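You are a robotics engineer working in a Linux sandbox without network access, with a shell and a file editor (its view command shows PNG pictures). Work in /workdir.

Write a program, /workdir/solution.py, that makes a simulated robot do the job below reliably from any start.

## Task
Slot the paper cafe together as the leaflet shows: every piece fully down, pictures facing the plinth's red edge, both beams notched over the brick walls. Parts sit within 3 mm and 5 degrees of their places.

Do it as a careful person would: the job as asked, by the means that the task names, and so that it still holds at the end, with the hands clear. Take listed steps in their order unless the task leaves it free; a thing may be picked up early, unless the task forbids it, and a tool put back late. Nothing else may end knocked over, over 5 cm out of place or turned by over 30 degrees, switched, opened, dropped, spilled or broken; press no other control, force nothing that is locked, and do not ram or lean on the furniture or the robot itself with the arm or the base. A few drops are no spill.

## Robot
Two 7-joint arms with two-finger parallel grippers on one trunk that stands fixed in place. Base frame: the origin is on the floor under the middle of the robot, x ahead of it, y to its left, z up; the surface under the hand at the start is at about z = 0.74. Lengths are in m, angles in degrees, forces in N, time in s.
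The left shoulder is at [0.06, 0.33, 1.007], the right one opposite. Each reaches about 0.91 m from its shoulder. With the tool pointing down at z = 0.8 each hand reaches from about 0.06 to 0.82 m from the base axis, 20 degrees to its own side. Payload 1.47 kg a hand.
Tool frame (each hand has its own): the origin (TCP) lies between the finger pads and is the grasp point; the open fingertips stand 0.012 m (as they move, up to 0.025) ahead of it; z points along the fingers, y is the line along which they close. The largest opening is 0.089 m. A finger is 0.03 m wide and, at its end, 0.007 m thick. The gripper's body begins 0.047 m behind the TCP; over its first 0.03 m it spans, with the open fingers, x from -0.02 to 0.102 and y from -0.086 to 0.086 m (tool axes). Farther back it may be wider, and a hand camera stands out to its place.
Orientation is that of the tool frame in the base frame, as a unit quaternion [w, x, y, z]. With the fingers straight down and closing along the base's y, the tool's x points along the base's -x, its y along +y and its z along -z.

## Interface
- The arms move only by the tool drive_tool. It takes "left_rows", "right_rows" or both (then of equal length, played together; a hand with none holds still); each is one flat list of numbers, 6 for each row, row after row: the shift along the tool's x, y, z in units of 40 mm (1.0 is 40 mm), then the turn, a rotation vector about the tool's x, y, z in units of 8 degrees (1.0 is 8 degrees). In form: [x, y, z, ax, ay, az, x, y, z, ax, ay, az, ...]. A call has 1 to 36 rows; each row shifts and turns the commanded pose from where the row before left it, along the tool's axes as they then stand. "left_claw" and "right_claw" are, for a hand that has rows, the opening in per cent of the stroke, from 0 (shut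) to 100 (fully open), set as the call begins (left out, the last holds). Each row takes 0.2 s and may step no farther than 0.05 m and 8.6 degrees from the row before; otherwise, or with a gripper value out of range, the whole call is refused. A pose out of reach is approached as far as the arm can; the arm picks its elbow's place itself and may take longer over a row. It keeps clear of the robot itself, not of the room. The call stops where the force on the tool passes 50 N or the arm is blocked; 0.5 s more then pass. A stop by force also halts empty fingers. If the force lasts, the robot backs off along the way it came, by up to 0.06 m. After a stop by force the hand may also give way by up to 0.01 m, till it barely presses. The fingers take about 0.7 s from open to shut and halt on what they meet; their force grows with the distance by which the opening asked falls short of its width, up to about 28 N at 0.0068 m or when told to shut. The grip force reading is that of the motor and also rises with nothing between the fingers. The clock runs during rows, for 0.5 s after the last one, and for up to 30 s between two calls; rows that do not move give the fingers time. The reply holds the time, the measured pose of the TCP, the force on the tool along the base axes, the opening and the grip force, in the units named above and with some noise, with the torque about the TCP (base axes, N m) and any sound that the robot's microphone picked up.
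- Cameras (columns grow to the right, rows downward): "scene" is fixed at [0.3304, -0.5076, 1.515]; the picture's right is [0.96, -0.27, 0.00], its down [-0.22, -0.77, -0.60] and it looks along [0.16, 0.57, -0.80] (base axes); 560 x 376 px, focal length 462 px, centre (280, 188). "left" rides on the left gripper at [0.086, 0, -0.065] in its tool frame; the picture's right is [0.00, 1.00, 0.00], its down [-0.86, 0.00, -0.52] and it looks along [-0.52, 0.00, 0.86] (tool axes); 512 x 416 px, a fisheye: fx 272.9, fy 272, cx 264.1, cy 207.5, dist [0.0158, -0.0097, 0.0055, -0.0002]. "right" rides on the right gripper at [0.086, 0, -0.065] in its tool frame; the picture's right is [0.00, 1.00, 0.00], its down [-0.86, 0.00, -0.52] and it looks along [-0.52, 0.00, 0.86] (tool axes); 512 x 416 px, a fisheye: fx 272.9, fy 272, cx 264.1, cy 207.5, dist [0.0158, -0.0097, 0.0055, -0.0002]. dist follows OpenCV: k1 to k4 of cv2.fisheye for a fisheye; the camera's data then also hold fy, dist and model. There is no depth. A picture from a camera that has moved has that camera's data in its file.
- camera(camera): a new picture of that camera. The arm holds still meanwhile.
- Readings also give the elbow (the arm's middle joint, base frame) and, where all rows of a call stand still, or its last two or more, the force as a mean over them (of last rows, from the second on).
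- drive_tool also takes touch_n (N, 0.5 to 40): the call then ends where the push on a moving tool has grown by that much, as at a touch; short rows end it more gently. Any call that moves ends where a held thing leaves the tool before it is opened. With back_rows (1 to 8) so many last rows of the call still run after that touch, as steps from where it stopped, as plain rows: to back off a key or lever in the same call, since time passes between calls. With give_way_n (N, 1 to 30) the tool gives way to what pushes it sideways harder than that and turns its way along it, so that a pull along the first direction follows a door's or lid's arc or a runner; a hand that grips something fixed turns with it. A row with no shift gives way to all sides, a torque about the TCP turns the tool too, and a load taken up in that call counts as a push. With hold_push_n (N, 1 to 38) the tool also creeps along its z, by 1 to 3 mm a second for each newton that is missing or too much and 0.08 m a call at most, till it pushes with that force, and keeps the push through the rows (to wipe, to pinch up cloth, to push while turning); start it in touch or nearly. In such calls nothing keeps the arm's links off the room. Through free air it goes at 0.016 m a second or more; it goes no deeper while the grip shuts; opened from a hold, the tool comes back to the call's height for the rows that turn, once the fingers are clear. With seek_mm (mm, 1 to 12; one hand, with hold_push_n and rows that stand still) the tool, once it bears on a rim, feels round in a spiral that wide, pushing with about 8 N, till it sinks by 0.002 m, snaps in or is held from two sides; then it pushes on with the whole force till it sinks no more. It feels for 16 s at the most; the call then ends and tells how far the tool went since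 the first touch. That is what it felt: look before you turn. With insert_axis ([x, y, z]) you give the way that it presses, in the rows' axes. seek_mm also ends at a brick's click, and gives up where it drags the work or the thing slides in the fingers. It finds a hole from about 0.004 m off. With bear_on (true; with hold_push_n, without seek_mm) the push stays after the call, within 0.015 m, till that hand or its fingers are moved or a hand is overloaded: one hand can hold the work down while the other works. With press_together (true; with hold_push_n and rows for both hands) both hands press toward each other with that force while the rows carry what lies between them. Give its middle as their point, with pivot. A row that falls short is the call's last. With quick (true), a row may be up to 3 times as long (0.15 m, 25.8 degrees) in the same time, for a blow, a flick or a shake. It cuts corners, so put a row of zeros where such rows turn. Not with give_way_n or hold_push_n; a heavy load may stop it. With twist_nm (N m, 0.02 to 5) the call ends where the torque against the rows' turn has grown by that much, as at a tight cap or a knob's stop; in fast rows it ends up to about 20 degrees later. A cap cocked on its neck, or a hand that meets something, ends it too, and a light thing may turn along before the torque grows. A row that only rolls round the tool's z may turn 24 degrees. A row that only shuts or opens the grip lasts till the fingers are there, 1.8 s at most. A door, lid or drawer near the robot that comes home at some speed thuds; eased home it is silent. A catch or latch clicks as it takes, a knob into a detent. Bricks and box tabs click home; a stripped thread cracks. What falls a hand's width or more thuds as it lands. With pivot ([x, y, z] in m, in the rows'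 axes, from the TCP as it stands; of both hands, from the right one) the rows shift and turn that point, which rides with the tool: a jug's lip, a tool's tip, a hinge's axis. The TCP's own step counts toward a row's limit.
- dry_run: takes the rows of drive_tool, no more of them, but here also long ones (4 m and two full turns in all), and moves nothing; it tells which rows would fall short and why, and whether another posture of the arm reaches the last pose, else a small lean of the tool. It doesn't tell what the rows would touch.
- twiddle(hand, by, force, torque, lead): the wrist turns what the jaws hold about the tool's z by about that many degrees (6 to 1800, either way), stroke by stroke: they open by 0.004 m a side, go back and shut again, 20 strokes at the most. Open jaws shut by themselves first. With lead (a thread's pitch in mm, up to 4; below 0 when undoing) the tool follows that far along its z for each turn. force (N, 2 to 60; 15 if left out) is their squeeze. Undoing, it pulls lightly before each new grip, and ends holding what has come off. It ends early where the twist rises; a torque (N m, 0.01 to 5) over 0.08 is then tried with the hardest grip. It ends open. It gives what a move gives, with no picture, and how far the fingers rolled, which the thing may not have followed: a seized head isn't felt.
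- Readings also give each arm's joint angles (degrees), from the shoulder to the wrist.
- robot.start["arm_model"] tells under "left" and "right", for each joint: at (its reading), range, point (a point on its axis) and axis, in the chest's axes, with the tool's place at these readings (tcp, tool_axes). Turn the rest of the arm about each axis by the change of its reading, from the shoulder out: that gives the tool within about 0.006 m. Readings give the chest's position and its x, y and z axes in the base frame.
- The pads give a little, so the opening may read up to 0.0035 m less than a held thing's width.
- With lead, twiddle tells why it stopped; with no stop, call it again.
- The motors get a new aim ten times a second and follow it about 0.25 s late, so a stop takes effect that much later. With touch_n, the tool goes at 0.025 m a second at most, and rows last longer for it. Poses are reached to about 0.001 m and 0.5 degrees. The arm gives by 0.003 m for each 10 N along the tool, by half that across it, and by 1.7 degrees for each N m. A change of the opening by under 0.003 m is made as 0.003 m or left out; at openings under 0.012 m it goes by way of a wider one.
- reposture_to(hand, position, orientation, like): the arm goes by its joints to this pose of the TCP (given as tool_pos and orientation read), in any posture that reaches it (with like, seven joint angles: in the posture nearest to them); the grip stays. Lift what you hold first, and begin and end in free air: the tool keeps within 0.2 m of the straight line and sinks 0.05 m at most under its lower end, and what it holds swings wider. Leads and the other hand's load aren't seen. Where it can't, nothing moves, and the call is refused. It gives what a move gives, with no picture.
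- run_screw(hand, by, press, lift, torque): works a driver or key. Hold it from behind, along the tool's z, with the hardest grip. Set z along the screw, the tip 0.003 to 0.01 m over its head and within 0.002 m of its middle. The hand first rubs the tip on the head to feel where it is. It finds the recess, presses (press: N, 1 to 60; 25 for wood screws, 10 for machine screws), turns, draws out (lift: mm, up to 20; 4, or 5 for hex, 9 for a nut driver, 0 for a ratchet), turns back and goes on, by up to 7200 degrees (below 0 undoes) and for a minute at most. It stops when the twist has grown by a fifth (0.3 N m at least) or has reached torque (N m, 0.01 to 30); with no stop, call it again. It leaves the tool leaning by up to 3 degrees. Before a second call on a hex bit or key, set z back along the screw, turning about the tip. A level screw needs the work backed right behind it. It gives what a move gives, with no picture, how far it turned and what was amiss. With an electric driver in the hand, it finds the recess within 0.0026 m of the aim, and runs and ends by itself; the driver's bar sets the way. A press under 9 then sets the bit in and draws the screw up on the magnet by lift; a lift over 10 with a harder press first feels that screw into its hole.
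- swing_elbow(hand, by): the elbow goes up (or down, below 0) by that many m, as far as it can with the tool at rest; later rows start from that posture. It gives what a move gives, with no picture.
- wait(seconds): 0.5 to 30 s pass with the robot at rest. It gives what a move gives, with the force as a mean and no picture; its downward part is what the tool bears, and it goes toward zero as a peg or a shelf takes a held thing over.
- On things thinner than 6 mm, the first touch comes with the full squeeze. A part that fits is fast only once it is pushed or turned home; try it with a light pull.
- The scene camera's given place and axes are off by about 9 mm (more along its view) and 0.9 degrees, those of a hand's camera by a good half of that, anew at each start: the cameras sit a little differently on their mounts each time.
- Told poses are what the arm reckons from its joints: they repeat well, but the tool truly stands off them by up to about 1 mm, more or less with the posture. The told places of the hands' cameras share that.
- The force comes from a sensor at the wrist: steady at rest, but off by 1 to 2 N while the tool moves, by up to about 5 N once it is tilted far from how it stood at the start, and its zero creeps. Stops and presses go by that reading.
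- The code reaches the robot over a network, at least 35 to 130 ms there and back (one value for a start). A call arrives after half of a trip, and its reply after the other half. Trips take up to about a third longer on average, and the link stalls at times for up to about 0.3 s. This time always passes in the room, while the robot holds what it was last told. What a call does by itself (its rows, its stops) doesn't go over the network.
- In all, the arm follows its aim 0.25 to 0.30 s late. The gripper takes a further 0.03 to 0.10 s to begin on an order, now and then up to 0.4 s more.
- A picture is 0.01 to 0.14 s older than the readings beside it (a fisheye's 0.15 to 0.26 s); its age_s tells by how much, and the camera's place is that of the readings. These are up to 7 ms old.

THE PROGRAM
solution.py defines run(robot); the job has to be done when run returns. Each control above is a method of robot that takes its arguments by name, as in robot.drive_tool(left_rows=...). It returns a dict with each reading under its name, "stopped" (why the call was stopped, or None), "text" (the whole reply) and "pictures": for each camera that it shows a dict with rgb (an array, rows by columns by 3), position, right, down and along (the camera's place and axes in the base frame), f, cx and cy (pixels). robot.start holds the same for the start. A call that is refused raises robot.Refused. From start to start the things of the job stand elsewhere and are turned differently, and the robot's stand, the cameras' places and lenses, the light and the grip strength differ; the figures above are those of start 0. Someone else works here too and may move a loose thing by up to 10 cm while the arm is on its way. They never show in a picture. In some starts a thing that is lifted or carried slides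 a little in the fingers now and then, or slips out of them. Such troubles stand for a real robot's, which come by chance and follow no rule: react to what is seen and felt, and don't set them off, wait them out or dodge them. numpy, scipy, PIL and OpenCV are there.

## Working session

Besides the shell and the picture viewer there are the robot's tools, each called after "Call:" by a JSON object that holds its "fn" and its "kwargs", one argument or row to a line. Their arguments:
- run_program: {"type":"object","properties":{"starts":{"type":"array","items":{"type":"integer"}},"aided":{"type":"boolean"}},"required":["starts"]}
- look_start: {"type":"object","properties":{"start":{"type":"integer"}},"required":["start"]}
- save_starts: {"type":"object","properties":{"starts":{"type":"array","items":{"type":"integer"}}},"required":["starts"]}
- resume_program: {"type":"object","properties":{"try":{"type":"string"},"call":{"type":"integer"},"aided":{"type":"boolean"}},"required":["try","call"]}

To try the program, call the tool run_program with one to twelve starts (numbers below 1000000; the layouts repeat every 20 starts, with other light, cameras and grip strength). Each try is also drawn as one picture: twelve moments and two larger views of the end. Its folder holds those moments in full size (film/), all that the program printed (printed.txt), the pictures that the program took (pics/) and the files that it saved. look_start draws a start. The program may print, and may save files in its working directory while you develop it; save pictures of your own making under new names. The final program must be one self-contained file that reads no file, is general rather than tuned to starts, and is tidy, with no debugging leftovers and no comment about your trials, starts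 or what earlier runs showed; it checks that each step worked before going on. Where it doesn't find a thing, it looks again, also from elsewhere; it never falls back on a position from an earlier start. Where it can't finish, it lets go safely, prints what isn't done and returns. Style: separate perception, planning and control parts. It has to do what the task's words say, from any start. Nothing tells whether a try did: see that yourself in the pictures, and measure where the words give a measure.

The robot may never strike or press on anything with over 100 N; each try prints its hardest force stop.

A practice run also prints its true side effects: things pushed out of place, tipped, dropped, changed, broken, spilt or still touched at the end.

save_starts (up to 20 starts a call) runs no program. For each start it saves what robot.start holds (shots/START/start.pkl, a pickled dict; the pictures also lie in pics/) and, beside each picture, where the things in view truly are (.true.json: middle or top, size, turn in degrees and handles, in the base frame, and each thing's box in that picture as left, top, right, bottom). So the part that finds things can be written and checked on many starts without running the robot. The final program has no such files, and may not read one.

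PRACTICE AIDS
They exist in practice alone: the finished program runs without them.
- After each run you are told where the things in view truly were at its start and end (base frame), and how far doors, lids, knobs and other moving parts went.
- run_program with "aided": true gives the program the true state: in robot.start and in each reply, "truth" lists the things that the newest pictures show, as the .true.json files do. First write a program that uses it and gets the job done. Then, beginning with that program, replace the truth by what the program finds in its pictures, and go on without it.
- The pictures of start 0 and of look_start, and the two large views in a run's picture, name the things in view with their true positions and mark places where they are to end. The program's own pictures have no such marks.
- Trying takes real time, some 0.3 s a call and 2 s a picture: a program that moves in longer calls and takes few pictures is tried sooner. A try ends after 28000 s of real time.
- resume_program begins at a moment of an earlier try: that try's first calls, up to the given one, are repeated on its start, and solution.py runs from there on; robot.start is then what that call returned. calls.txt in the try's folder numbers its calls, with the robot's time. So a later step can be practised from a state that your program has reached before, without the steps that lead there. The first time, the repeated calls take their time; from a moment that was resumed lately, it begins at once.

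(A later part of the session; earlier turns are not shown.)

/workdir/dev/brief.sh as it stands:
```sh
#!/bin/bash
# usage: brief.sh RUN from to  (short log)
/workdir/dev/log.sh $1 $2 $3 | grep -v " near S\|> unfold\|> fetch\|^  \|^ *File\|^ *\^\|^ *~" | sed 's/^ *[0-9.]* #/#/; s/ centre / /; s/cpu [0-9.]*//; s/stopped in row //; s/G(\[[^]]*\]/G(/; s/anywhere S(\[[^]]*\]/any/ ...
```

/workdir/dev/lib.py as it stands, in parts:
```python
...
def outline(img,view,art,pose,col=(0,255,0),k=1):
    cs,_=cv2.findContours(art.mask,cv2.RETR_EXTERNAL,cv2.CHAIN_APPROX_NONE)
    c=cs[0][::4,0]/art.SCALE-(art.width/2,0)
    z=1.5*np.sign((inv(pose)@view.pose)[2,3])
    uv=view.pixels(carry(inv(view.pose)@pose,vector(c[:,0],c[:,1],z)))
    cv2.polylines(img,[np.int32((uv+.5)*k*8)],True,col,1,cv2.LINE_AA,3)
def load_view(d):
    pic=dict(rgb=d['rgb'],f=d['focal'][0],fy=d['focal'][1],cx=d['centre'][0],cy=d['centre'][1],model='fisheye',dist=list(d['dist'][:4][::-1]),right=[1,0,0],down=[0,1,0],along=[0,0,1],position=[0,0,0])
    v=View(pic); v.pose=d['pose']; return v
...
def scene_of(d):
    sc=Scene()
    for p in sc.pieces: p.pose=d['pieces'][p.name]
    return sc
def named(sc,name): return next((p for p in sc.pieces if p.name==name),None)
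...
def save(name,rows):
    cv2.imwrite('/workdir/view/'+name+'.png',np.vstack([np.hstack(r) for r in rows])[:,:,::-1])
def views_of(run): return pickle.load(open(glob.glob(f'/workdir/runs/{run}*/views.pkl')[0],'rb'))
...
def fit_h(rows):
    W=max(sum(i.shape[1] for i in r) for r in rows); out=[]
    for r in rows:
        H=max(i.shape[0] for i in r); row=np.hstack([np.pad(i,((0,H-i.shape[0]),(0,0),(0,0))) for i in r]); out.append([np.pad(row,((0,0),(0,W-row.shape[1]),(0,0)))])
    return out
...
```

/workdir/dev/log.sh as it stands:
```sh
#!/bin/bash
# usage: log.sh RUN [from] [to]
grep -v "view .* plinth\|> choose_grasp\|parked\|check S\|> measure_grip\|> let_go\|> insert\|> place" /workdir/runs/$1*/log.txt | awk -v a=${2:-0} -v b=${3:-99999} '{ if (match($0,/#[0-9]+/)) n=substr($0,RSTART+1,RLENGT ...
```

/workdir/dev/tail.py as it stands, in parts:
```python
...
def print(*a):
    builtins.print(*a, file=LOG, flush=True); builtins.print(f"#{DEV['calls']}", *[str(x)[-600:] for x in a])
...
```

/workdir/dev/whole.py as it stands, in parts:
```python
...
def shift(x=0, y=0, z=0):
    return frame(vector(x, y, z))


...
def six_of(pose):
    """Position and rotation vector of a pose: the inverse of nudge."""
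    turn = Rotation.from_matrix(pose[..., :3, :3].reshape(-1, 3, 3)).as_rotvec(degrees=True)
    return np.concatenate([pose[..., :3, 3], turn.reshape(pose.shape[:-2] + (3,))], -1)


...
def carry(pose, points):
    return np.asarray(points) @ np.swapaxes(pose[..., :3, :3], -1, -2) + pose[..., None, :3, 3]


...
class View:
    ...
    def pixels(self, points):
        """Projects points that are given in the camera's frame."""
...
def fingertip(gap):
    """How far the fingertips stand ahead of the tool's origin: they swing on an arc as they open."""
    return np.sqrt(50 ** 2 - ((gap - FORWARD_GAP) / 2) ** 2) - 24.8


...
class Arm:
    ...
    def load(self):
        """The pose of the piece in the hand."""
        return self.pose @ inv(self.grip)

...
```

Call:
{"fn": "run_program", "kwargs": {
  "starts": [52,59,61,46,47,48]
}}

```text
start 52: the program ran to its end; ended at 1023 s after 546 calls; force stops 0; side effects: none; picture: runs/033_start52/film.png
truly, at the start (base frame, m): espresso machine cutout middle [0.6, -0.265, 0.787], turned -90.0 degrees; dresser cutout middle [0.6, -0.355, 0.79], turned -90.0 degrees; counter cutout middle [0.6, 0.165, 0.781], turned -90.0 degrees; pot plant cutout middle [0.6, 0.07, 0.783], turned -90.0 degrees; red chair cutout middle [0.525, -0.255, 0.778], turned -90.0 degrees; round table cutout middle [0.525, 0.2, 0.776], turned -90.0 degrees; blue chair cutout middle [0.525, 0.07, 0.778], turned -90.0 degrees; flower box cutout middle [0.525, -0.36, 0.771], turned -90.0 degrees; chalkboard cutout middle [0.525, 0.132, 0.775], turned -90.0 degrees; striped wall cutout middle [0.697, -0.09, 0.807], turned -90.0 degrees; brick wall cutout middle [0.69, 0.132, 0.807], turned -90.0 degrees; brick wall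 cutout middle [0.69, -0.312, 0.807], turned -90.0 degrees; bunting beam cutout middle [0.46, 0.132, 0.764], turned -90.0 degrees; awning beam cutout middle [0.46, -0.312, 0.77], turned -90.0 degrees; chequered plinth middle [0.57, -0.09, 0.759], turned -90.0 degrees; blue project board middle [0.575, -0.09, 0.751], turned -90.0 degrees
truly, at the end (base frame, m): espresso machine cutout middle [0.603, -0.053, 0.792], turned -90.0 degrees; dresser cutout middle [0.603, -0.124, 0.795], turned -90.0 degrees; counter cutout middle [0.577, -0.07, 0.785], turned -90.0 degrees; pot plant cutout middle [0.577, -0.142, 0.788], turned -90.0 degrees; red chair cutout middle [0.549, -0.057, 0.783], turned -90.0 degrees; round table cutout middle [0.549, -0.092, 0.78], turned -90.0 degrees; blue chair cutout middle [0.549, -0.126, 0.783], turned -90.0 degrees; flower box cutout middle [0.516, -0.039, 0.776], turned -90.0 degrees; chalkboard cutout middle [0.516, -0.143, 0.78], turned -90.0 degrees; striped wall cutout middle [0.63, -0.089, 0.811], turned -90.0 degrees; brick wall cutout middle [0.569, -0.009, 0.811], turned 180.0 degrees; brick wall cutout middle [0.569, -0.169, 0.811], turned 0.0 degrees; bunting beam cutout middle [0.608, -0.089, 0.86], turned -90.0 degrees; awning beam cutout middle [0.529, -0.089, 0.866], turned -90.0 degrees
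#269 chalkboard: dropped on purpose
#360 left brick wall: dropped on purpose
#385 left brick wall: the left fingers brushed something
#478 bunting beam: it found no way there; nothing moved
#546 The cafe is built.
#546 cpu 184.082972856 calls 546 attempts [2, 2, 2, 2, 2, 2, 2, 2, 5, 2, 8, 2, 3, 2]

start 59: the program ran to its end; ended at 2102 s after 993 calls; force stops 0; side effects: none; picture: runs/033_start59/film.png
truly, at the start (base frame, m): espresso machine cutout middle [0.6, -0.315, 0.787], turned -90.0 degrees; dresser cutout middle [0.6, -0.405, 0.79], turned -90.0 degrees; counter cutout middle [0.6, 0.115, 0.781], turned -90.0 degrees; pot plant cutout middle [0.6, 0.02, 0.783], turned -90.0 degrees; red chair cutout middle [0.525, -0.305, 0.778], turned -90.0 degrees; round table cutout middle [0.525, 0.15, 0.776], turned -90.0 degrees; blue chair cutout middle [0.525, 0.02, 0.778], turned -90.0 degrees; flower box cutout middle [0.525, -0.41, 0.771], turned -90.0 degrees; chalkboard cutout middle [0.525, 0.082, 0.775], turned -90.0 degrees; striped wall cutout middle [0.697, -0.14, 0.807], turned -90.0 degrees; brick wall cutout middle [0.69, 0.082, 0.807], turned -90.0 degrees; brick wall cutout middle [0.69, -0.362, 0.807], turned -90.0 degrees; bunting beam cutout middle [0.46, 0.082, 0.764], turned -90.0 degrees; awning beam cutout middle [0.46, -0.362, 0.77], turned -90.0 degrees; chequered plinth middle [0.57, -0.14, 0.759], turned -90.0 degrees; blue project board middle [0.575, -0.14, 0.751], turned -90.0 degrees
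truly, at the end (base frame, m): espresso machine cutout middle [0.61, -0.104, 0.792], turned -90.0 degrees; dresser cutout middle [0.61, -0.174, 0.795], turned -90.0 degrees; counter cutout middle [0.583, -0.12, 0.785], turned -90.0 degrees; pot plant cutout middle [0.583, -0.192, 0.788], turned -90.0 degrees; red chair cutout middle [0.555, -0.107, 0.783], turned -90.0 degrees; round table cutout middle [0.555, -0.142, 0.78], turned -90.0 degrees; blue chair cutout middle [0.453, -0.101, 0.752], turned -35.0 degrees; flower box cutout middle [0.522, -0.089, 0.776], turned -90.0 degrees; chalkboard cutout middle [0.522, -0.193, 0.78], turned -90.0 degrees; striped wall cutout middle [0.64, -0.14, 0.811], turned -90.0 degrees; brick wall cutout middle [0.574, -0.059, 0.811], turned 0.0 degrees; brick wall cutout middle [0.574, -0.22, 0.811], turned 0.0 degrees; bunting beam cutout middle [0.614, -0.14, 0.86], turned -90.0 degrees; awning beam cutout middle [0.534, -0.139, 0.866], turned -90.0 degrees; chequered plinth middle [0.574, -0.139, 0.759], turned -90.0 degrees
#179 blue chair: dropped on purpose
#212 blue chair: the hands cannot meet
#237 blue chair: it had to be pushed along
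#278 blue chair: the other hand missed it
#296 blue chair: the other hand missed it
#312 blue chair: the other hand missed it
#331 blue chair: the other hand missed it
#347 blue chair: the other hand missed it
#363 blue chair: the other hand missed it
#394 blue chair: it cannot be made out in the hand
#440 blue chair: the other hand missed it
#458 blue chair: the other hand missed it
#474 blue chair: the other hand missed it
#490 blue chair: the other hand missed it
#507 blue chair: the other hand missed it
#524 blue chair: the other hand missed it
#542 blue chair: the other hand missed it
#559 blue chair: the other hand missed it
#575 blue chair: the other hand missed it
#585 blue chair: the other hand cannot get at it
#619 blue chair: it cannot be made out in the hand
#697 flower box: dropped on purpose
#763 chalkboard: it does not go in
#790 striped wall: dropped on purpose
#839 left brick wall: dropped on purpose
#950 awning beam: dropped on purpose
#993 Not in place: blue chair
#993 cpu 411.743055706 calls 993 attempts [2, 2, 2, 2, 30, 2, 2, 5, 3, 3, 5, 2, 2, 4]

start 61: the program ran to its end; ended at 2391 s after 1023 calls; force stops 0; side effects: none; picture: runs/033_start61/film.png
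truly, at the start (base frame, m): espresso machine cutout middle [0.6, -0.265, 0.787], turned -90.0 degrees; dresser cutout middle [0.6, -0.355, 0.79], turned -90.0 degrees; counter cutout middle [0.6, 0.165, 0.781], turned -90.0 degrees; pot plant cutout middle [0.6, 0.07, 0.783], turned -90.0 degrees; red chair cutout middle [0.525, -0.255, 0.778], turned -90.0 degrees; round table cutout middle [0.525, 0.2, 0.776], turned -90.0 degrees; blue chair cutout middle [0.525, 0.07, 0.778], turned -90.0 degrees; flower box cutout middle [0.525, -0.36, 0.771], turned -90.0 degrees; chalkboard cutout middle [0.525, 0.132, 0.775], turned -90.0 degrees; striped wall cutout middle [0.697, -0.09, 0.807], turned -90.0 degrees; brick wall cutout middle [0.69, 0.132, 0.807], turned -90.0 degrees; brick wall cutout middle [0.69, -0.312, 0.807], turned -90.0 degrees; bunting beam cutout middle [0.46, 0.132, 0.764], turned -90.0 degrees; awning beam cutout middle [0.46, -0.312, 0.77], turned -90.0 degrees; chequered plinth middle [0.57, -0.09, 0.759], turned -90.0 degrees; blue project board middle [0.575, -0.09, 0.751], turned -90.0 degrees
truly, at the end (base frame, m): espresso machine cutout middle [0.61, -0.054, 0.792], turned -90.0 degrees; dresser cutout middle [0.61, -0.125, 0.795], turned -90.0 degrees; counter cutout middle [0.583, -0.071, 0.785], turned -90.0 degrees; pot plant cutout middle [0.583, -0.142, 0.788], turned -90.0 degrees; red chair cutout middle [0.555, -0.058, 0.783], turned -90.0 degrees; round table cutout middle [0.555, -0.093, 0.78], turned -90.0 degrees; blue chair cutout middle [0.555, -0.128, 0.783], turned -90.0 degrees; flower box cutout middle [0.522, -0.041, 0.776], turned -90.0 degrees; chalkboard cutout middle [0.522, -0.145, 0.78], turned -90.0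 degrees; striped wall cutout middle [0.64, -0.091, 0.811], turned -90.0 degrees; brick wall cutout middle [0.574, -0.011, 0.811], turned 0.0 degrees; brick wall cutout middle [0.574, -0.171, 0.811], turned -180.0 degrees; bunting beam cutout middle [0.614, -0.091, 0.86], turned -90.0 degrees; awning beam cutout middle [0.534, -0.091, 0.866], turned -90.0 degrees
#181 blue chair: dropped on purpose
#207 blue chair: the fingers missed it
#235 blue chair: the fingers missed it
#262 blue chair: the fingers missed it
#290 blue chair: it had to be pushed along
#317 blue chair: the fingers missed it
#344 blue chair: the fingers missed it
#372 blue chair: the fingers missed it
#400 blue chair: it had to be pushed along
#430 blue chair: it slipped out of the fingers
#463 blue chair: the other hand cannot get at it
#531 red chair: dropped on purpose
#565 red chair: the other hand cannot get at it
#614 flower box: dropped on purpose
#699 striped wall: dropped on purpose
#729 striped wall: the fingers missed it
#756 striped wall: the fingers missed it
#785 striped wall: it had to be pushed along
#930 bunting beam: it found no way there; nothing moved
#961 awning beam: it slipped out of the fingers
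#1023 The cafe is built.
#1023 cpu 678.484623405 calls 1023 attempts [2, 2, 2, 2, 26, 2, 7, 5, 2, 12, 2, 2, 3, 5]

start 46: the program ran to its end; ended at 1664 s after 754 calls; force stops 0; side effects: none; picture: runs/033_start46/film.png
truly, at the start (base frame, m): espresso machine cutout middle [0.55, -0.215, 0.787], turned -90.0 degrees; dresser cutout middle [0.55, -0.305, 0.79], turned -90.0 degrees; counter cutout middle [0.55, 0.215, 0.781], turned -90.0 degrees; pot plant cutout middle [0.55, 0.12, 0.783], turned -90.0 degrees; red chair cutout middle [0.475, -0.205, 0.778], turned -90.0 degrees; round table cutout middle [0.475, 0.25, 0.776], turned -90.0 degrees; blue chair cutout middle [0.475, 0.12, 0.778], turned -90.0 degrees; flower box cutout middle [0.475, -0.31, 0.771], turned -90.0 degrees; chalkboard cutout middle [0.475, 0.182, 0.775], turned -90.0 degrees; striped wall cutout middle [0.647, -0.04, 0.807], turned -90.0 degrees; brick wall cutout middle [0.64, 0.182, 0.807], turned -90.0 degrees; brick wall cutout middle [0.64, -0.262, 0.807], turned -90.0 degrees; bunting beam cutout middle [0.41, 0.182, 0.764], turned -90.0 degrees; awning beam cutout middle [0.41, -0.262, 0.77], turned -90.0 degrees; chequered plinth middle [0.52, -0.04, 0.759], turned -90.0 degrees; blue project board middle [0.525, -0.04, 0.751], turned -90.0 degrees
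truly, at the end (base frame, m): espresso machine cutout middle [0.557, -0.004, 0.792], turned -90.0 degrees; dresser cutout middle [0.557, -0.074, 0.795], turned -90.0 degrees; counter cutout middle [0.53, -0.02, 0.785], turned -90.0 degrees; pot plant cutout middle [0.53, -0.092, 0.788], turned -90.0 degrees; red chair cutout middle [0.502, -0.008, 0.783], turned -90.0 degrees; round table cutout middle [0.502, -0.042, 0.78], turned -90.0 degrees; blue chair cutout middle [0.502, -0.077, 0.783], turned -90.0 degrees; flower box cutout middle [0.469, 0.009, 0.776], turned -90.0 degrees; chalkboard cutout middle [0.469, -0.094, 0.78], turned -90.0 degrees; striped wall cutout middle [0.585, -0.04, 0.811], turned -90.0 degrees; brick wall cutout middle [0.521, 0.04, 0.811], turned 0.0 degrees; brick wall cutout middle [0.522, -0.12, 0.811], turned -180.0 degrees; bunting beam cutout middle [0.561, -0.04, 0.86], turned -90.0 degrees; awning beam cutout middle [0.482, -0.04, 0.866], turned -90.0 degrees
#83 espresso machine: dropped on purpose
#161 counter: dropped on purpose
#203 counter: the left arm fell short of its goal
#208 counter: it slipped out of the fingers
#277 blue chair: dropped on purpose
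#339 red chair: dropped on purpose
#411 flower box: dropped on purpose
#542 left brick wall: dropped on purpose
#565 left brick wall: the right arm finds no free way
#671 awning beam: dropped on purpose
#754 The cafe is built.
#754 cpu 409.62840492 calls 754 attempts [3, 2, 2, 10, 3, 2, 6, 6, 2, 2, 7, 2, 2, 5]

start 47: the program ran to its end; ended at 1239 s after 590 calls; force stops 0; side effects: none; picture: runs/033_start47/film.png
truly, at the start (base frame, m): espresso machine cutout middle [0.6, -0.215, 0.787], turned -90.0 degrees; dresser cutout middle [0.6, -0.305, 0.79], turned -90.0 degrees; counter cutout middle [0.6, 0.215, 0.781], turned -90.0 degrees; pot plant cutout middle [0.6, 0.12, 0.783], turned -90.0 degrees; red chair cutout middle [0.525, -0.205, 0.778], turned -90.0 degrees; round table cutout middle [0.525, 0.25, 0.776], turned -90.0 degrees; blue chair cutout middle [0.525, 0.12, 0.778], turned -90.0 degrees; flower box cutout middle [0.525, -0.31, 0.771], turned -90.0 degrees; chalkboard cutout middle [0.525, 0.182, 0.775], turned -90.0 degrees; striped wall cutout middle [0.697, -0.04, 0.807], turned -90.0 degrees; brick wall cutout middle [0.69, 0.182, 0.807], turned -90.0 degrees; brick wall cutout middle [0.69, -0.262, 0.807], turned -90.0 degrees; bunting beam cutout middle [0.46, 0.182, 0.764], turned -90.0 degrees; awning beam cutout middle [0.46, -0.262, 0.77], turned -90.0 degrees; chequered plinth middle [0.57, -0.04, 0.759], turned -90.0 degrees; blue project board middle [0.575, -0.04, 0.751], turned -90.0 degrees
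truly, at the end (base frame, m): espresso machine cutout middle [0.609, -0.004, 0.792], turned -90.0 degrees; dresser cutout middle [0.608, -0.074, 0.795], turned -90.0 degrees; counter cutout middle [0.582, -0.02, 0.785], turned -90.0 degrees; pot plant cutout middle [0.583, -0.092, 0.788], turned -90.0 degrees; red chair cutout middle [0.554, -0.007, 0.783], turned -90.0 degrees; round table cutout middle [0.554, -0.042, 0.78], turned -90.0 degrees; blue chair cutout middle [0.554, -0.076, 0.783], turned -90.0 degrees; flower box cutout middle [0.521, 0.011, 0.776], turned -90.0 degrees; chalkboard cutout middle [0.52, -0.094, 0.78], turned -90.0 degrees; striped wall cutout middle [0.639, -0.04, 0.811], turned -90.0 degrees; brick wall cutout middle [0.572, 0.04, 0.811], turned 0.0 degrees; brick wall cutout middle [0.572, -0.12, 0.811], turned 180.0 degrees; bunting beam cutout middle [0.612, -0.04, 0.86], turned -90.0 degrees; awning beam cutout middle [0.532, -0.039, 0.866], turned -90.0 degrees
#83 espresso machine: dropped on purpose
#120 dresser: dropped on purpose
#178 counter: dropped on purpose
#315 flower box: dropped on purpose
#448 bunting beam: dropped on purpose
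#473 bunting beam: it had to be pushed along
#590 The cafe is built.
#590 cpu 294.068329879 calls 590 attempts [3, 3, 2, 6, 2, 2, 2, 3, 2, 2, 2, 2, 8, 2]

start 48: the program ran to its end; ended at 2013 s after 936 calls; force stops 0; side effects: none; picture: runs/033_start48/film.png
truly, at the start (base frame, m): espresso machine cutout middle [0.6, -0.115, 0.787], turned -90.0 degrees; dresser cutout middle [0.6, -0.205, 0.79], turned -90.0 degrees; counter cutout middle [0.6, 0.315, 0.781], turned -90.0 degrees; pot plant cutout middle [0.6, 0.22, 0.783], turned -90.0 degrees; red chair cutout middle [0.525, -0.105, 0.778], turned -90.0 degrees; round table cutout middle [0.525, 0.35, 0.776], turned -90.0 degrees; blue chair cutout middle [0.525, 0.22, 0.778], turned -90.0 degrees; flower box cutout middle [0.525, -0.21, 0.771], turned -90.0 degrees; chalkboard cutout middle [0.525, 0.282, 0.775], turned -90.0 degrees; striped wall cutout middle [0.697, 0.06, 0.807], turned -90.0 degrees; brick wall cutout middle [0.69, 0.282, 0.807], turned -90.0 degrees; brick wall cutout middle [0.69, -0.162, 0.807], turned -90.0 degrees; bunting beam cutout middle [0.46, 0.282, 0.764], turned -90.0 degrees; awning beam cutout middle [0.46, -0.162, 0.77], turned -90.0 degrees; chequered plinth middle [0.57, 0.06, 0.759], turned -90.0 degrees; blue project board middle [0.575, 0.06, 0.751], turned -90.0 degrees
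truly, at the end (base frame, m): espresso machine cutout middle [0.608, 0.096, 0.792], turned -90.0 degrees; dresser cutout middle [0.608, 0.027, 0.795], turned -90.0 degrees; counter cutout middle [0.582, 0.081, 0.785], turned -90.0 degrees; pot plant cutout middle [0.581, 0.009, 0.788], turned -90.0 degrees; red chair cutout middle [0.553, 0.093, 0.783], turned -90.0 degrees; round table cutout middle [0.553, 0.059, 0.78], turned -90.0 degrees; blue chair cutout middle [0.553, 0.024, 0.783], turned -90.0 degrees; flower box cutout middle [0.52, 0.111, 0.776], turned -90.0 degrees; chalkboard cutout middle [0.52, 0.007, 0.78], turned -90.0 degrees; striped wall cutout middle [0.639, 0.061, 0.811], turned -90.0 degrees; brick wall cutout middle [0.572, 0.141, 0.811], turned 0.0 degrees; brick wall cutout middle [0.572, -0.019, 0.811], turned 180.0 degrees; bunting beam cutout middle [0.612, 0.06, 0.86], turned 90.0 degrees; awning beam cutout middle [0.532, 0.061, 0.866], turned -90.0 degrees
#108 dresser: dropped on purpose
#138 dresser: it slipped out of the fingers
#208 pot plant: dropped on purpose
#249 pot plant: the right fingers brushed something
#255 pot plant: it slipped out of the fingers
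#392 blue chair: dropped on purpose
#421 blue chair: it slipped out of the fingers
#453 blue chair: the right fingers brushed something
#458 blue chair: it slipped out of the fingers
#548 red chair: dropped on purpose
#574 red chair: the fingers missed it
#648 flower box: dropped on purpose
#720 chalkboard: dropped on purpose
#842 bunting beam: dropped on purpose
#936 The cafe is built.
#936 cpu 525.348461054 calls 936 attempts [2, 9, 10, 2, 13, 2, 8, 6, 3, 2, 2, 2, 5, 2]
```

```bash
cd /workdir; dev/brief.sh 033_start59 178 316 | grep -v "parked\|view " | head -90
```

```text
#179  right stop: - F [-0.2 0.6 -0.4] gap 0.0 
blue chair: dropped on purpose
#179 > search blue chair
#192 any gain 1.31 like 0.86 cover 1.82)
#198 any gain 2.65 like 0.89 cover 3.52)
#198 = blue chair [-63.9 117.9 -9.3] yaw -99.0 tilt 90.9 TRUE 
#198 < choose_grasp (left, G( gap 48.41812376665106 w 36.41812376665106 bite 6.797688007354736 pitch 0.0)) 
#203 > feel_down left G( gap 48.41812376665106 w 36.41812376665106 bite 6.797688007354736 pitch 0.0)
#204  left stop: - F [0.1 0.1 0.5] gap 47.9 
#204 < feel_down True 
#205  left stop: - F [1.1 0.3 3.7] gap 36.0 
#207 > hand_over left
#207 > set_down left
#210  left stop: touch@17 F [0.5 0.3 0.8] gap 36.0 [-299.3 -7.8 -103.1 56.2 28 -62] 
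blue chair: the hands cannot meet
#212 > search blue chair
#225 any gain 1.37 like 0.92 cover 1.66)
#231 any gain 2.81 like 0.95 cover 3.29)
#231 = blue chair [ 82.3 233.5 -15] yaw -23.7 tilt 90.1 TRUE 
#233  left stop: - F [ 0.2 0.4 -0.2] gap 0.0 
#233 push [ 75.5 194 8.4 180 0.6 -0] [-0.2 31.9 0]
#234  left stop: touch@12 F [-0.1 0.6 0.4] gap 0.0 
#236  left stop: - F [0.2 0.1 0.1] gap 0.0 
#237 pushed [ 75.7 226.4 41.6 179.9 0.9 0.2]
blue chair: it had to be pushed along
#237 > search blue chair
#250 any gain 1.52 like 0.92 cover 1.76)
#256 any gain 2.89 like 0.92 cover 3.39)
#256 = blue chair [ 83.7 262.2 -15] yaw -26.6 tilt 90.0 TRUE 
#256 < choose_grasp (left, G( gap 47.76669064200621 w 35.76669064200621 bite 1.109635591506958 pitch 0.0)) 
#258 > feel_down left G( gap 47.76669064200621 w 35.76669064200621 bite 1.109635591506958 pitch 0.0)
#259  left stop: touch@13 F [0.2 0.2 0.1] gap 47.6 
#260 < feel_down True 
#261  left stop: - F [-0.7 0.5 2.4] gap 36.4 
#263 > hand_over left
#273 = blue chair [-67.7 251.7 95.2] yaw -53.1 tilt 50.5 TRUE 
#273 grip [-32.5 31.4 -13.9 12.3 58.6 4.9]
#277  right stop: touch@8 F [-1.2 1.2 -4.1] gap 23.6 
blue chair: the other hand missed it
#278 > hand_over left
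#286 SHORT right [-1.7 0.9 2.9 0.1 -0.3 -0.1] goal [ -67.8 219.8 133.2 -127.4 -106.6 5.1] [ 10 39 39 83 -10 69 -33] t: 582.1 left_tool_
#290 = blue chair [-145.6 245.8 83.2] yaw -23.4 tilt 26.8 TRUE 
#290 grip [-32.3 23.2 -24.2 16.9 45.7 4.8]
#294  right stop: - F [ 2 -0.9 -2.3] gap 23.6 
#295  right stop: - F [ 0.1 1.2 -2] gap 0.0 
blue chair: the other hand missed it
#296 > hand_over left
#306 = blue chair [-193.1 124.1 76.9] yaw -50.1 tilt 39.9 TRUE 
#306 grip [-30.7 25.6 -23.1 12.2 41.7 3.1]
#310  right stop: - F [ 0.2 -2 -3.1] gap 23.6 
#311  right stop: - F [-0.7 1.5 -2.4] gap 0.0 
blue chair: the other hand missed it
#312 > hand_over left
```

```bash
cd /workdir; dev/log.sh 033_start52 466 490 | cut -c1-200 | head -40; dev/log.sh 033_start61 924 936 | cut -c1-200 | head -24
```

```text
 887.9 #469 near S([-110.7 221.9 -15.9 66.9 -66.9 -70.8] gain 0.07 like 0.87 cover 0.29)
 887.9 #469 = bunting beam centre [-109.9 221.9 -2.5] yaw -90.0 tilt 3.2 TRUE 
 887.9 #469 < choose_grasp (right, G([ 0. 39.2 -0. -0. -127.3 127.3] gap 18 w 3 bite 13 pitch 0)) cpu 0.1
 892.6 #472 . right stop: - F [-0.2 0.2 0.2] gap 18.0 
 895.3 #474 . right stop: - F [-0.1 0.3 0.4] gap 2.7 
 897.5 #475 > wall_tops left
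 902.1 #477 > unfold right
 902.1 #478 !! refused reposture_to it found no way there; nothing moved
bunting beam: it found no way there; nothing moved
 902.1 #478 > wall_tops left
 905.8 #481 near S([ 0.8 -80. -12. 90. 0. 0. ] gain 0.10 like 0.57 cover 0.39)
 905.8 #481 near S([ 0.5 -80. -15.1 91.6 0.5 -0.4] gain 0.11 like 0.60 cover 0.38)
 905.8 #481 = right brick wall centre [ 0.8 -80. 44. ] yaw 0.0 tilt 0.0 TRUE 
 909.5 #484 near S([ -1.1 -80. -12. 91. 0. 0. ] gain 0.34 like 0.67 cover 1.01)
 909.5 #484 near S([ -0.9 -80. -12.8 90.4 0.1 -0.1] gain 0.36 like 0.73 cover 0.99)
 909.5 #484 = right brick wall centre [ -1.1 -80.9 44. ] yaw 0.0 tilt 1.0 TRUE 
 912.3 #487 near S([ 0.7 80. -12. 0. 127.9 126.6] gain 0.23 like 0.73 cover 0.66)
 912.3 #487 near S([ 0.7 80. -11.9 -0. -127.8 -126.7] gain 0.23 like 0.73 cover 0.66)
 912.3 #487 = left brick wall centre [ 0.7 80.6 44. ] yaw 180.0 tilt 0.6 TRUE 
 912.3 #487 tops [ 1.7 -1. ]
2173.6 #924 . right stop: - F [-0.3 1.2 -0.8] gap 18.1 
2176.3 #926 . right stop: - F [ 0.4 0.8 -1. ] gap 2.9 
2178.6 #927 > wall_tops left
2183.5 #929 > unfold right
2183.5 #930 !! refused reposture_to it found no way there; nothing moved
bunting beam: it found no way there; nothing moved
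2183.5 #930 > wall_tops left
2187.5 #933 near S([ 0.2 -80. -12. 0. -127.2 -127.4] gain 0.21 like 0.59 cover 0.66)
2187.5 #933 near S([ 1.2 -80. -13.9 -0.2 125.5 128.8] gain 0.21 like 0.61 cover 0.65)
2187.5 #933 = right brick wall centre [ 0.2 -80.1 44. ] yaw -180.0 tilt 0.1 TRUE 
2192.1 #936 near S([ -0.1 80. -12. 89.8 0. 0. ] gain 0.23 like 0.72 cover 0.62)
2192.1 #936 near S([ 0.5 80. -12.2 89.7 -0.3 0.3] gain 0.23 like 0.72 cover 0.62)
2192.1 #936 = left brick wall centre [-0.1 80.2 44. ] yaw 0.0 tilt 0.2 TRUE 
2192.1 #936 tops [ 0.1 -0.4]
```

```bash
cd /workdir; dev/log.sh 033_start59 261 296 | cut -c1-180 | grep -v parked | head -40; dev/log.sh 033_start59 296 620 | grep "grip \|stop:\|choose_grasp (" | sed 's/^ *[0-9.]* #/#/' | cut -c1-110 | head -60; cat dev/log.sh
```

```text
 543.9 #261 . left stop: - F [-0.7 0.5 2.4] gap 36.4 
 546.8 #263 near S([ 83.2 296.6 34.7 -134.9 24.3 88. ] gain 0.13 like 0.68 cover 0.47)
 546.8 #263 > hand_over left
 554.1 #270 near S([-70. 265.9 80.8 118.4 -9.8 -70.2] gain 0.83 like 0.43 cover 2.10)
 561.7 #273 near S([-75. 271.3 78. 110.9 -12.4 -80.4] gain 1.06 like 0.41 cover 2.75)
 561.7 #273 = blue chair centre [-67.7 251.7 95.2] yaw -53.1 tilt 50.5 TRUE 
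 561.7 #273 grip [-32.5 31.4 -13.9 12.3 58.6 4.9]
 570.2 #277 . right stop: touch@8 F [-1.2 1.2 -4.1] gap 23.6 
blue chair: the other hand missed it
 572.5 #278 > hand_over left
 582.1 #286 SHORT right [-1.7 0.9 2.9 0.1 -0.3 -0.1] goal [ -67.8 219.8 133.2 -127.4 -106.6 5.1] [ 10. 39. 39. 83. -10. 69. -33.] t: 582.1 left_tool_pos: [0.4102, 0.1395,
 586.1 #290 near S([-145.9 258. 59.1 114.4 -15.8 -26.8] gain 1.03 like 0.54 cover 2.12)
 586.1 #290 = blue chair centre [-145.6 245.8 83.2] yaw -23.4 tilt 26.8 TRUE 
 586.1 #290 grip [-32.3 23.2 -24.2 16.9 45.7 4.8]
 594.2 #294 . right stop: - F [ 2. -0.9 -2.3] gap 23.6 
 596.0 #295 . right stop: - F [ 0.1 1.2 -2. ] gap 0.0 
blue chair: the other hand missed it
 598.7 #296 > hand_over left
#306 grip [-30.7 25.6 -23.1 12.2 41.7 3.1]
#310 . right stop: - F [ 0.2 -2. -3.1] gap 23.6 
#311 . right stop: - F [-0.7 1.5 -2.4] gap 0.0 
#325 grip [-35.6 17.2 -23.3 12.8 49.5 1.4]
#329 . right stop: - F [-1.4 1.5 -2.3] gap 23.6 
#330 . right stop: - F [-1.3 1.5 -2.4] gap 0.0 
#341 grip [-31.1 17.9 -34.7 -1.7 40.7 3.6]
#345 . right stop: - F [-0.9 1.6 -1.9] gap 23.6 
#346 . right stop: - F [-0.9 1.7 -1.7] gap 0.0 
#357 grip [-38.4 18.6 -41.9 6.7 46.3 0.4]
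#361 . right stop: - F [-0.4 1.2 -0.9] gap 23.6 
#362 . right stop: - F [-0.4 1.3 -1. ] gap 0.0 
#392 . left stop: touch@17 F [-0.2 0.6 1. ] gap 36.0 [-49.1 -9.5 86.4 75.3 72.4 -40.7] 
#415 < choose_grasp (left, G([ -0. 17.6 -24.5 -0.1 -0.1 90. ] gap 37.00859277510894 w 25.00859277510894 bite 2
#423 . left stop: touch@12 F [-0.4 0.5 0.6] gap 36.7 
#424 . left stop: - F [-1. 0.9 2.4] gap 24.0 
#433 grip [ -8.9 -23.6 -25.3 -58. 50.6 54.1]
#438 . right stop: - F [-3.5 1.3 -1.8] gap 23.6 
#439 . right stop: - F [-3.4 1.2 -1.6] gap 0.0 
#452 grip [ -3.8 -16.9 -27.4 -54.9 50.7 64. ]
#456 . right stop: - F [-1.6 1.7 -2.5] gap 23.6 
#457 . right stop: - F [-1.8 1.8 -2.5] gap 0.0 
#468 grip [ 0.8 -19.5 -32.2 -52.3 48.1 75.3]
#472 . right stop: - F [-2.1 1.8 -2.3] gap 23.6 
#473 . right stop: - F [-2. 1.8 -2.3] gap 0.0 
#484 grip [ -6.6 -20.4 -36.8 -45.2 50.8 63. ]
#488 . right stop: - F [-1.7 1.8 -2.3] gap 23.6 
#489 . right stop: - F [-1.9 1.8 -2.3] gap 0.0 
#501 grip [ -3.9 -10.4 -37.3 -27.9 54.4 58.5]
#505 . right stop: - F [-1. 1.9 -1.5] gap 24.5 
#506 . right stop: - F [-1. 1.8 -1.5] gap 0.0 
#517 grip [ -2.9 -16.4 -33.8 -48.3 56.2 79.3]
#522 . right stop: - F [-2.3 1.7 -2.6] gap 23.6 
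#523 . right stop: - F [-2.2 1.8 -2.6] gap 0.0 
#535 grip [ -2.5 -0.9 -42.7 -34.9 41.2 82.8]
#540 . right stop: - F [-1.1 2.1 -2.4] gap 23.6 
#541 . right stop: - F [-1.1 1.9 -2.4] gap 0.0 
#553 grip [-10.1 -16.4 -46.3 -31.5 34.6 77.2]
#557 . right stop: - F [-0.7 1.8 -1.7] gap 24.5 
#558 . right stop: - F [-0.8 1.9 -1.6] gap 0.0 
#569 grip [ -0.2 -30.8 -47.4 -18.1 29.2 64.9]
#573 . right stop: - F [-0.5 1.8 -1.6] gap 23.6 
#574 . right stop: - F [-0.6 1.9 -1.6] gap 0.0 
#585 grip [ -8.1 -51. -15.4 -68.4 85.3 60.1]
#617 . left stop: touch@23 F [-0.4 0.6 0.9] gap 24.0 [-83. -1.2 86.6 109.7 52. -64.4] 
#!/bin/bash
# usage: log.sh RUN [from] [to]
grep -v "view .* plinth\|> choose_grasp\|parked\|check S\|> measure_grip\|> let_go\|> insert\|> place" /workdir/runs/$1*/log.txt | awk -v a=${2:-0} -v b=${3:-99999} '{ if (match($0,/#[0-9]+/)) n=substr($0,RSTART+1,RLENGTH-1)+0; if (n>=a && n<=b) print}' | sed 's/  */ /g; s/stopped in row \([0-9]*\) ([a-z]* hand): the force on the tool changed by as[a-z ]*/touch@\1 /' | cut -c1-170
```

```bash
cd /workdir/dev; grep " near S" ../runs/033_start59/log.txt | awk '{n=substr($2,2)+0; if (n>=424 && n<=500) print}' | sed 's/  */ /g' | cut -c1-120; cat > w3.py <<'EOF'
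from lib import *
V=views_of(sys.argv[1]); calls=list(map(int,sys.argv[2:])); out=[]
for i,d in enumerate(V):
    if d['call'] not in calls: continue
    v=load_view(d); sc=scene_of(d); a=[a for a in d['arms'] if a['held']][0]; p=named(sc,a['held'])
    before=a['pose']@inv(a['grip'])
    nxt=[e for e in V[i+1:] if any(b['held'] and not np.allclose(b['grip'],a['grip']) for b in e['arms'])]
    im=cv2.resize(np.uint8(v.rgb),None,fx=2,fy=2,interpolation=cv2.INTER_CUBIC); im=np.uint8(255*(im/255.)**0.7)
    outline(im,v,p.art,before,(255,255,0),k=2)
    if nxt:
        b=[b for b in nxt[0]['arms'] if b['held']][0]; outline(im,v,p.art,a['pose']@inv(b['grip']),k=2)
    c=np.int32(v.pixels(carry(inv(v.pose)@before@p.art.centre,[[0,0,0]]))[0]*2); im=np.ascontiguousarray(np.pad(im,((300,300),(300,300),(0,0)))[c[1]+100:c[1]+500,c[0]+100:c[0]+500])
    cv2.putText(im,f"{d['call']} {d['arm']}",(5,20),0,.6,(255,255,255),2); out.append(im)
save('a',fit_h([out[i:i+4] for i in range(0,len(out),4)]))
EOF
python - <<'EOF'
from lib import *
print([(d['call'],d['arm'][0]) for d in views_of('033_start59') if 258<d['call']<490])
EOF
```

```text
 878.7 #426 near S([-118.8 18.8 61.8 -107.7 18.6 -14.9] gain 0.79 like 0.71 cover 1.18)
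 886.9 #433 near S([ -99.6 139.1 71.5 -159.1 65.7 13.9] gain 0.41 like 0.48 cover 1.96)
 930.7 #452 near S([-151.4 152.2 98.5 169.4 9. -19.7] gain 0.70 like 0.53 cover 2.18)
 960.7 #468 near S([-179. 146.1 59.1 172.7 -6.7 -23. ] gain 0.70 like 0.50 cover 2.30)
 989.8 #484 near S([-170.3 172.6 111.5 170.3 -2. -36.8] gain 0.70 like 0.48 cover 2.28)
[(263, 'l'), (267, 'l'), (270, 'r'), (273, 'r'), (284, 'l'), (290, 'r'), (302, 'l'), (306, 'r'), (318, 'l'), (322, 'r'), (325, 'r'), (337, 'l'), (341, 'r'), (353, 'l'), (357, 'r'), (369, 'l'), (373, 'r'), (376, 'r'), (379, 'r'), (383, 'r'), (386, 'r'), (399, 'r'), (403, 'r'), (406, 'r'), (409, 'r'), (412, 'r'), (415, 'r'), (426, 'l'), (430, 'l'), (433, 'r'), (448, 'l'), (452, 'r'), (464, 'l'), (468, 'r'), (480, 'l'), (484, 'r')]
```

```bash
cd /workdir/dev; python w3.py 033_start59 263 267 270 273 284 290 302 306 426 430 433 452 448 464 468 484
```

```text
(no output)
```

View /workdir/view/a.png

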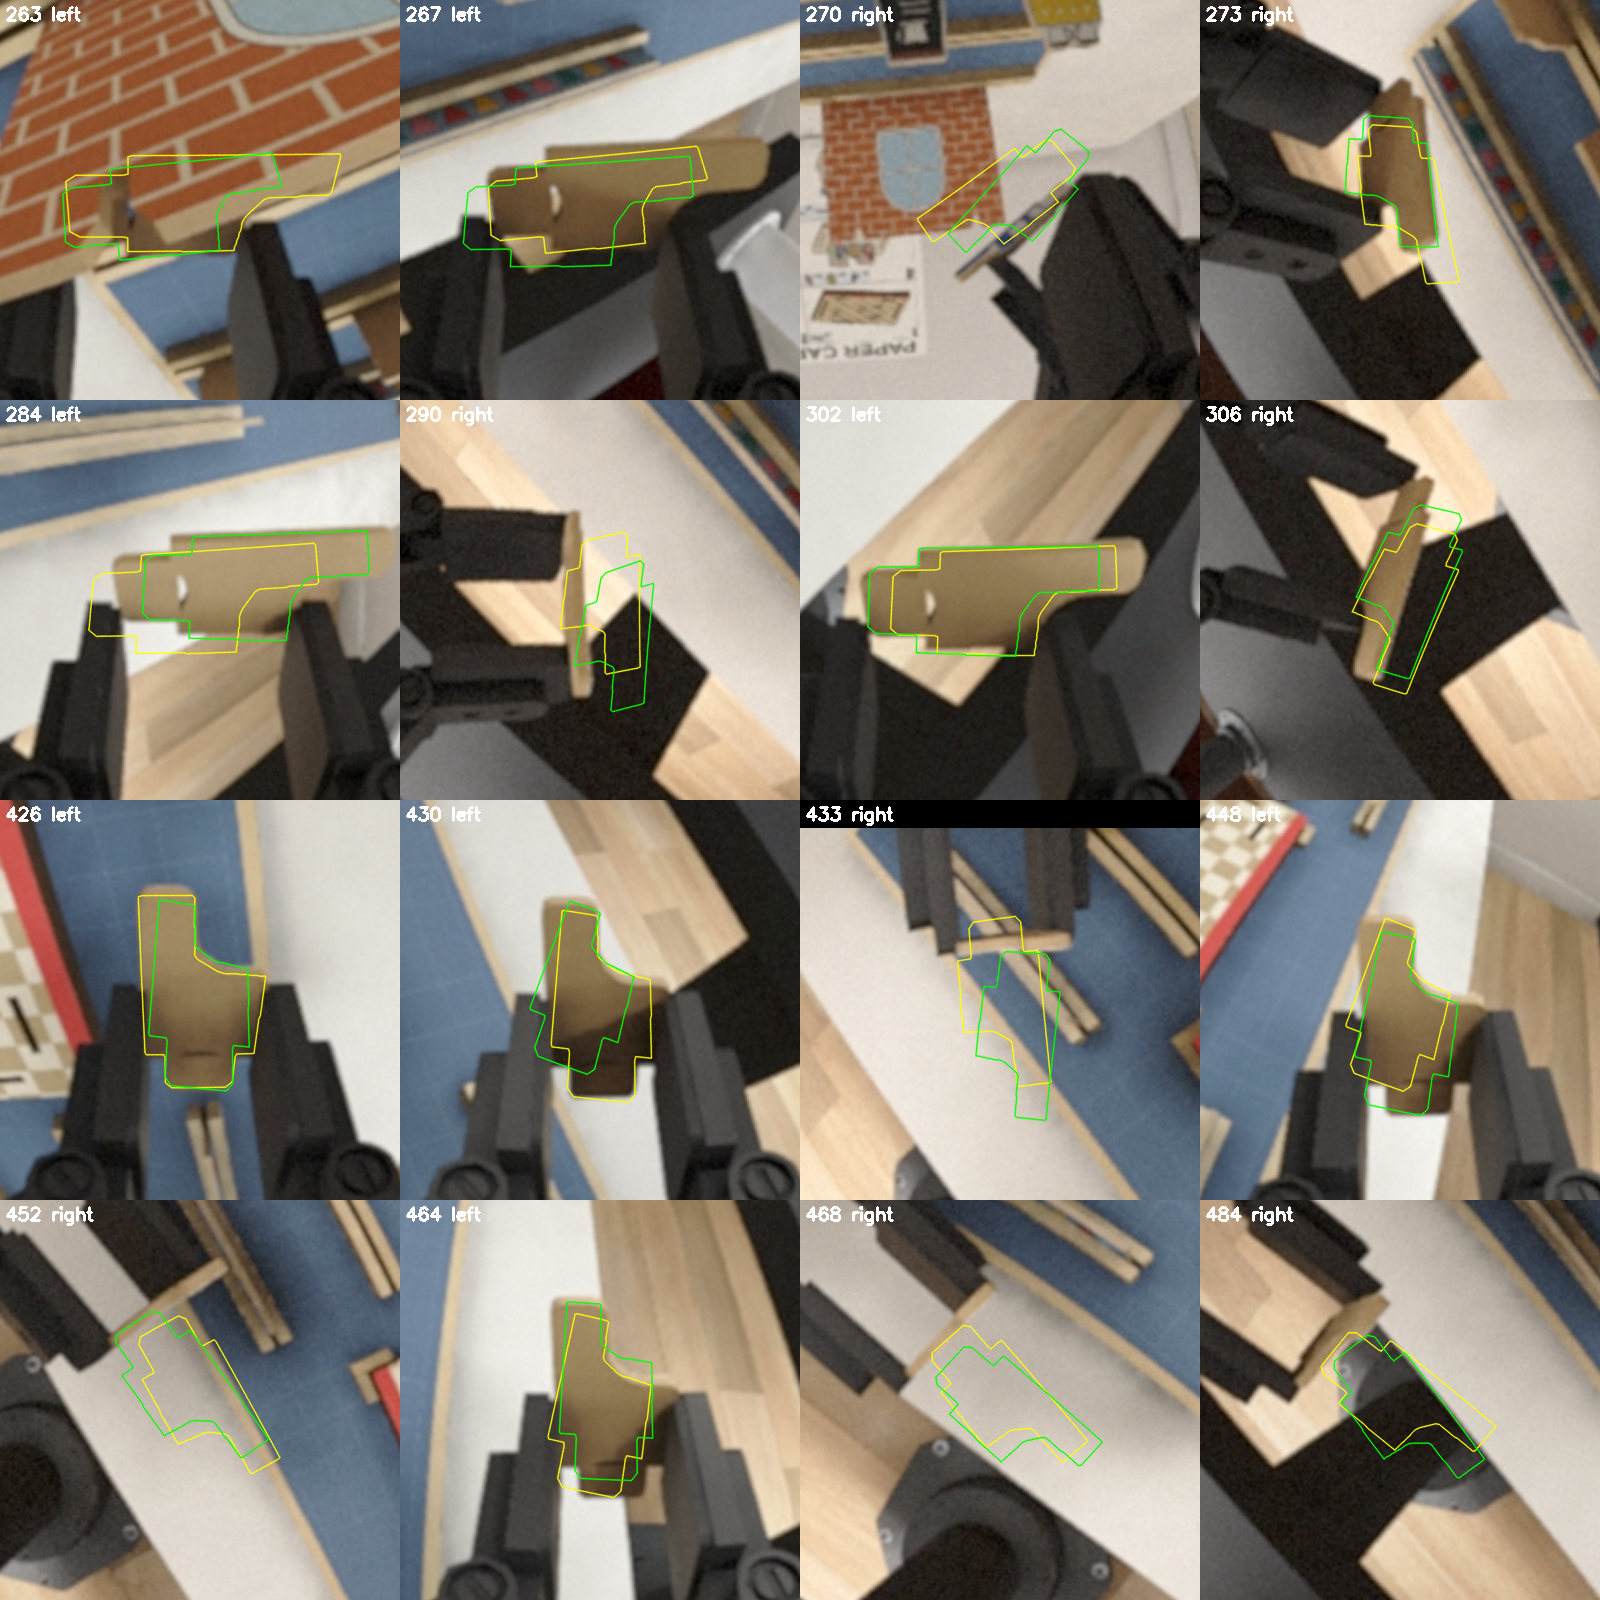

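```bash
cd /workdir/dev; cat > w4.py <<'EOF'
from lib import *
import os
def episodes():
    for f in sorted(glob.glob('/workdir/runs/02[2-9]*/views.pkl')+glob.glob('/workdir/runs/03*/views.pkl')):
        V=pickle.load(open(f,'rb')); cur=None
        for d in V:
            h=[(i,a) for i,a in enumerate(d['arms']) if a['held'] and a['gap']>6.5]
            key=h and (h[0][0],h[0][1]['held'],)
            if cur and (key!=cur['key']): yield cur; cur=None
            if h:
                if not cur: cur=dict(run=f.split('/')[-2],key=key,views=[])
                cur['views'].append(d)
        if cur: yield cur
if __name__=='__main__':
    E=list(episodes()); pickle.dump(E,open('/tmp/pinch.pkl','wb'))
    for n,e in enumerate(E):
        i=e['key'][0]; g0=e['views'][0]['arms'][i]['grip']; s=[]; last=g0
        for d in e['views']:
            g=d['arms'][i]['grip']
            if not np.allclose(g,last):
                pads=shift(z=fingertip(d['arms'][i]['gap'])-5); rel=six_of(inv(pads)@inv(g)@g0@pads); s.append(f"[{norm(rel[:3]):.0f}mm {rel[3]:.0f} {rel[4]:.0f} {rel[5]:.0f}]"); last=g
            s.append(f"{d['call']}{'o' if d['arm'][0]=='lr'[i] else 'x'}")
        print(n,e['run'],e['key'][1],f"gap {e['views'][0]['arms'][i]['gap']:.0f}",'up' if g0[2,2]<0 else 'down',*s[:11])
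EOF
python w4.py
```

```text
0 025_start24 round table gap 36 down 284o 290x
1 028_start26 blue chair gap 52 down 286o
2 030_start34 counter gap 80 up 182o [6mm -2 -9 -0] 187o 190x
3 030_start35 round table gap 37 down 395o [14mm -1 -7 4] 399o 402x
4 030_start35 round table gap 36 down 441o [10mm -0 -6 -2] 445o 448x
5 030_start37 pot plant gap 27 up 162o [7mm 2 -1 4] 167o 170x
6 033_start46 counter gap 78 up 186o [15mm 4 -2 0] 190o 193x 196x
7 033_start46 counter gap 75 up 234o [3mm 2 -4 2] 238o 241x
8 033_start46 red chair gap 24 down 365o 369o 373x
9 033_start46 flower box gap 38 down 437o [12mm -8 22 -6] 441o 445x
10 033_start47 counter gap 75 up 204o [4mm -1 -19 -1] 208o 211x
11 033_start47 bunting beam gap 27 down 503o [5mm 4 -1 0] 508o 511x
12 033_start48 dresser gap 52 down 135o
13 033_start48 dresser gap 52 down 164o [9mm -2 -8 -3] 168o 171x
14 033_start48 pot plant gap 27 down 235o [13mm -4 17 -0] 239o 242x
15 033_start48 pot plant gap 62 up 327o [3mm 1 1 0] 331o 334x
16 033_start48 blue chair gap 24 up 417o
17 033_start48 blue chair gap 37 up 447o [3mm -2 -1 -2] 451o
18 033_start48 blue chair gap 24 up 484o [4mm -1 -0 2] 488o 491x
19 033_start48 red chair gap 24 down 602o 606o 610x
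20 033_start48 flower box gap 38 up 674o [6mm -6 -6 -5] 678o 682x
21 033_start52 left brick wall gap 80 up 413o 417o 420x
22 033_start59 blue chair gap 36 down 207o
23 033_start59 blue chair gap 36 down 263o [2mm 3 -68 -6] 267o 270x 273x [11mm -13 -59 -5] 284o 290x [6mm -17 -46 -5] 302o 306x
24 033_start59 blue chair gap 24 down 426o [14mm 7 -71 9] 430o 433x [28mm 5 -74 23] 448o 452x [23mm 3 -70 14] 464o 468x [27mm 3 -65 4]
25 033_start61 blue chair gap 24 up 425o
26 033_start61 blue chair gap 24 up 455o [23mm 2 150 19] 459o 463x [1mm -2 -0 1] 469o 472x
```

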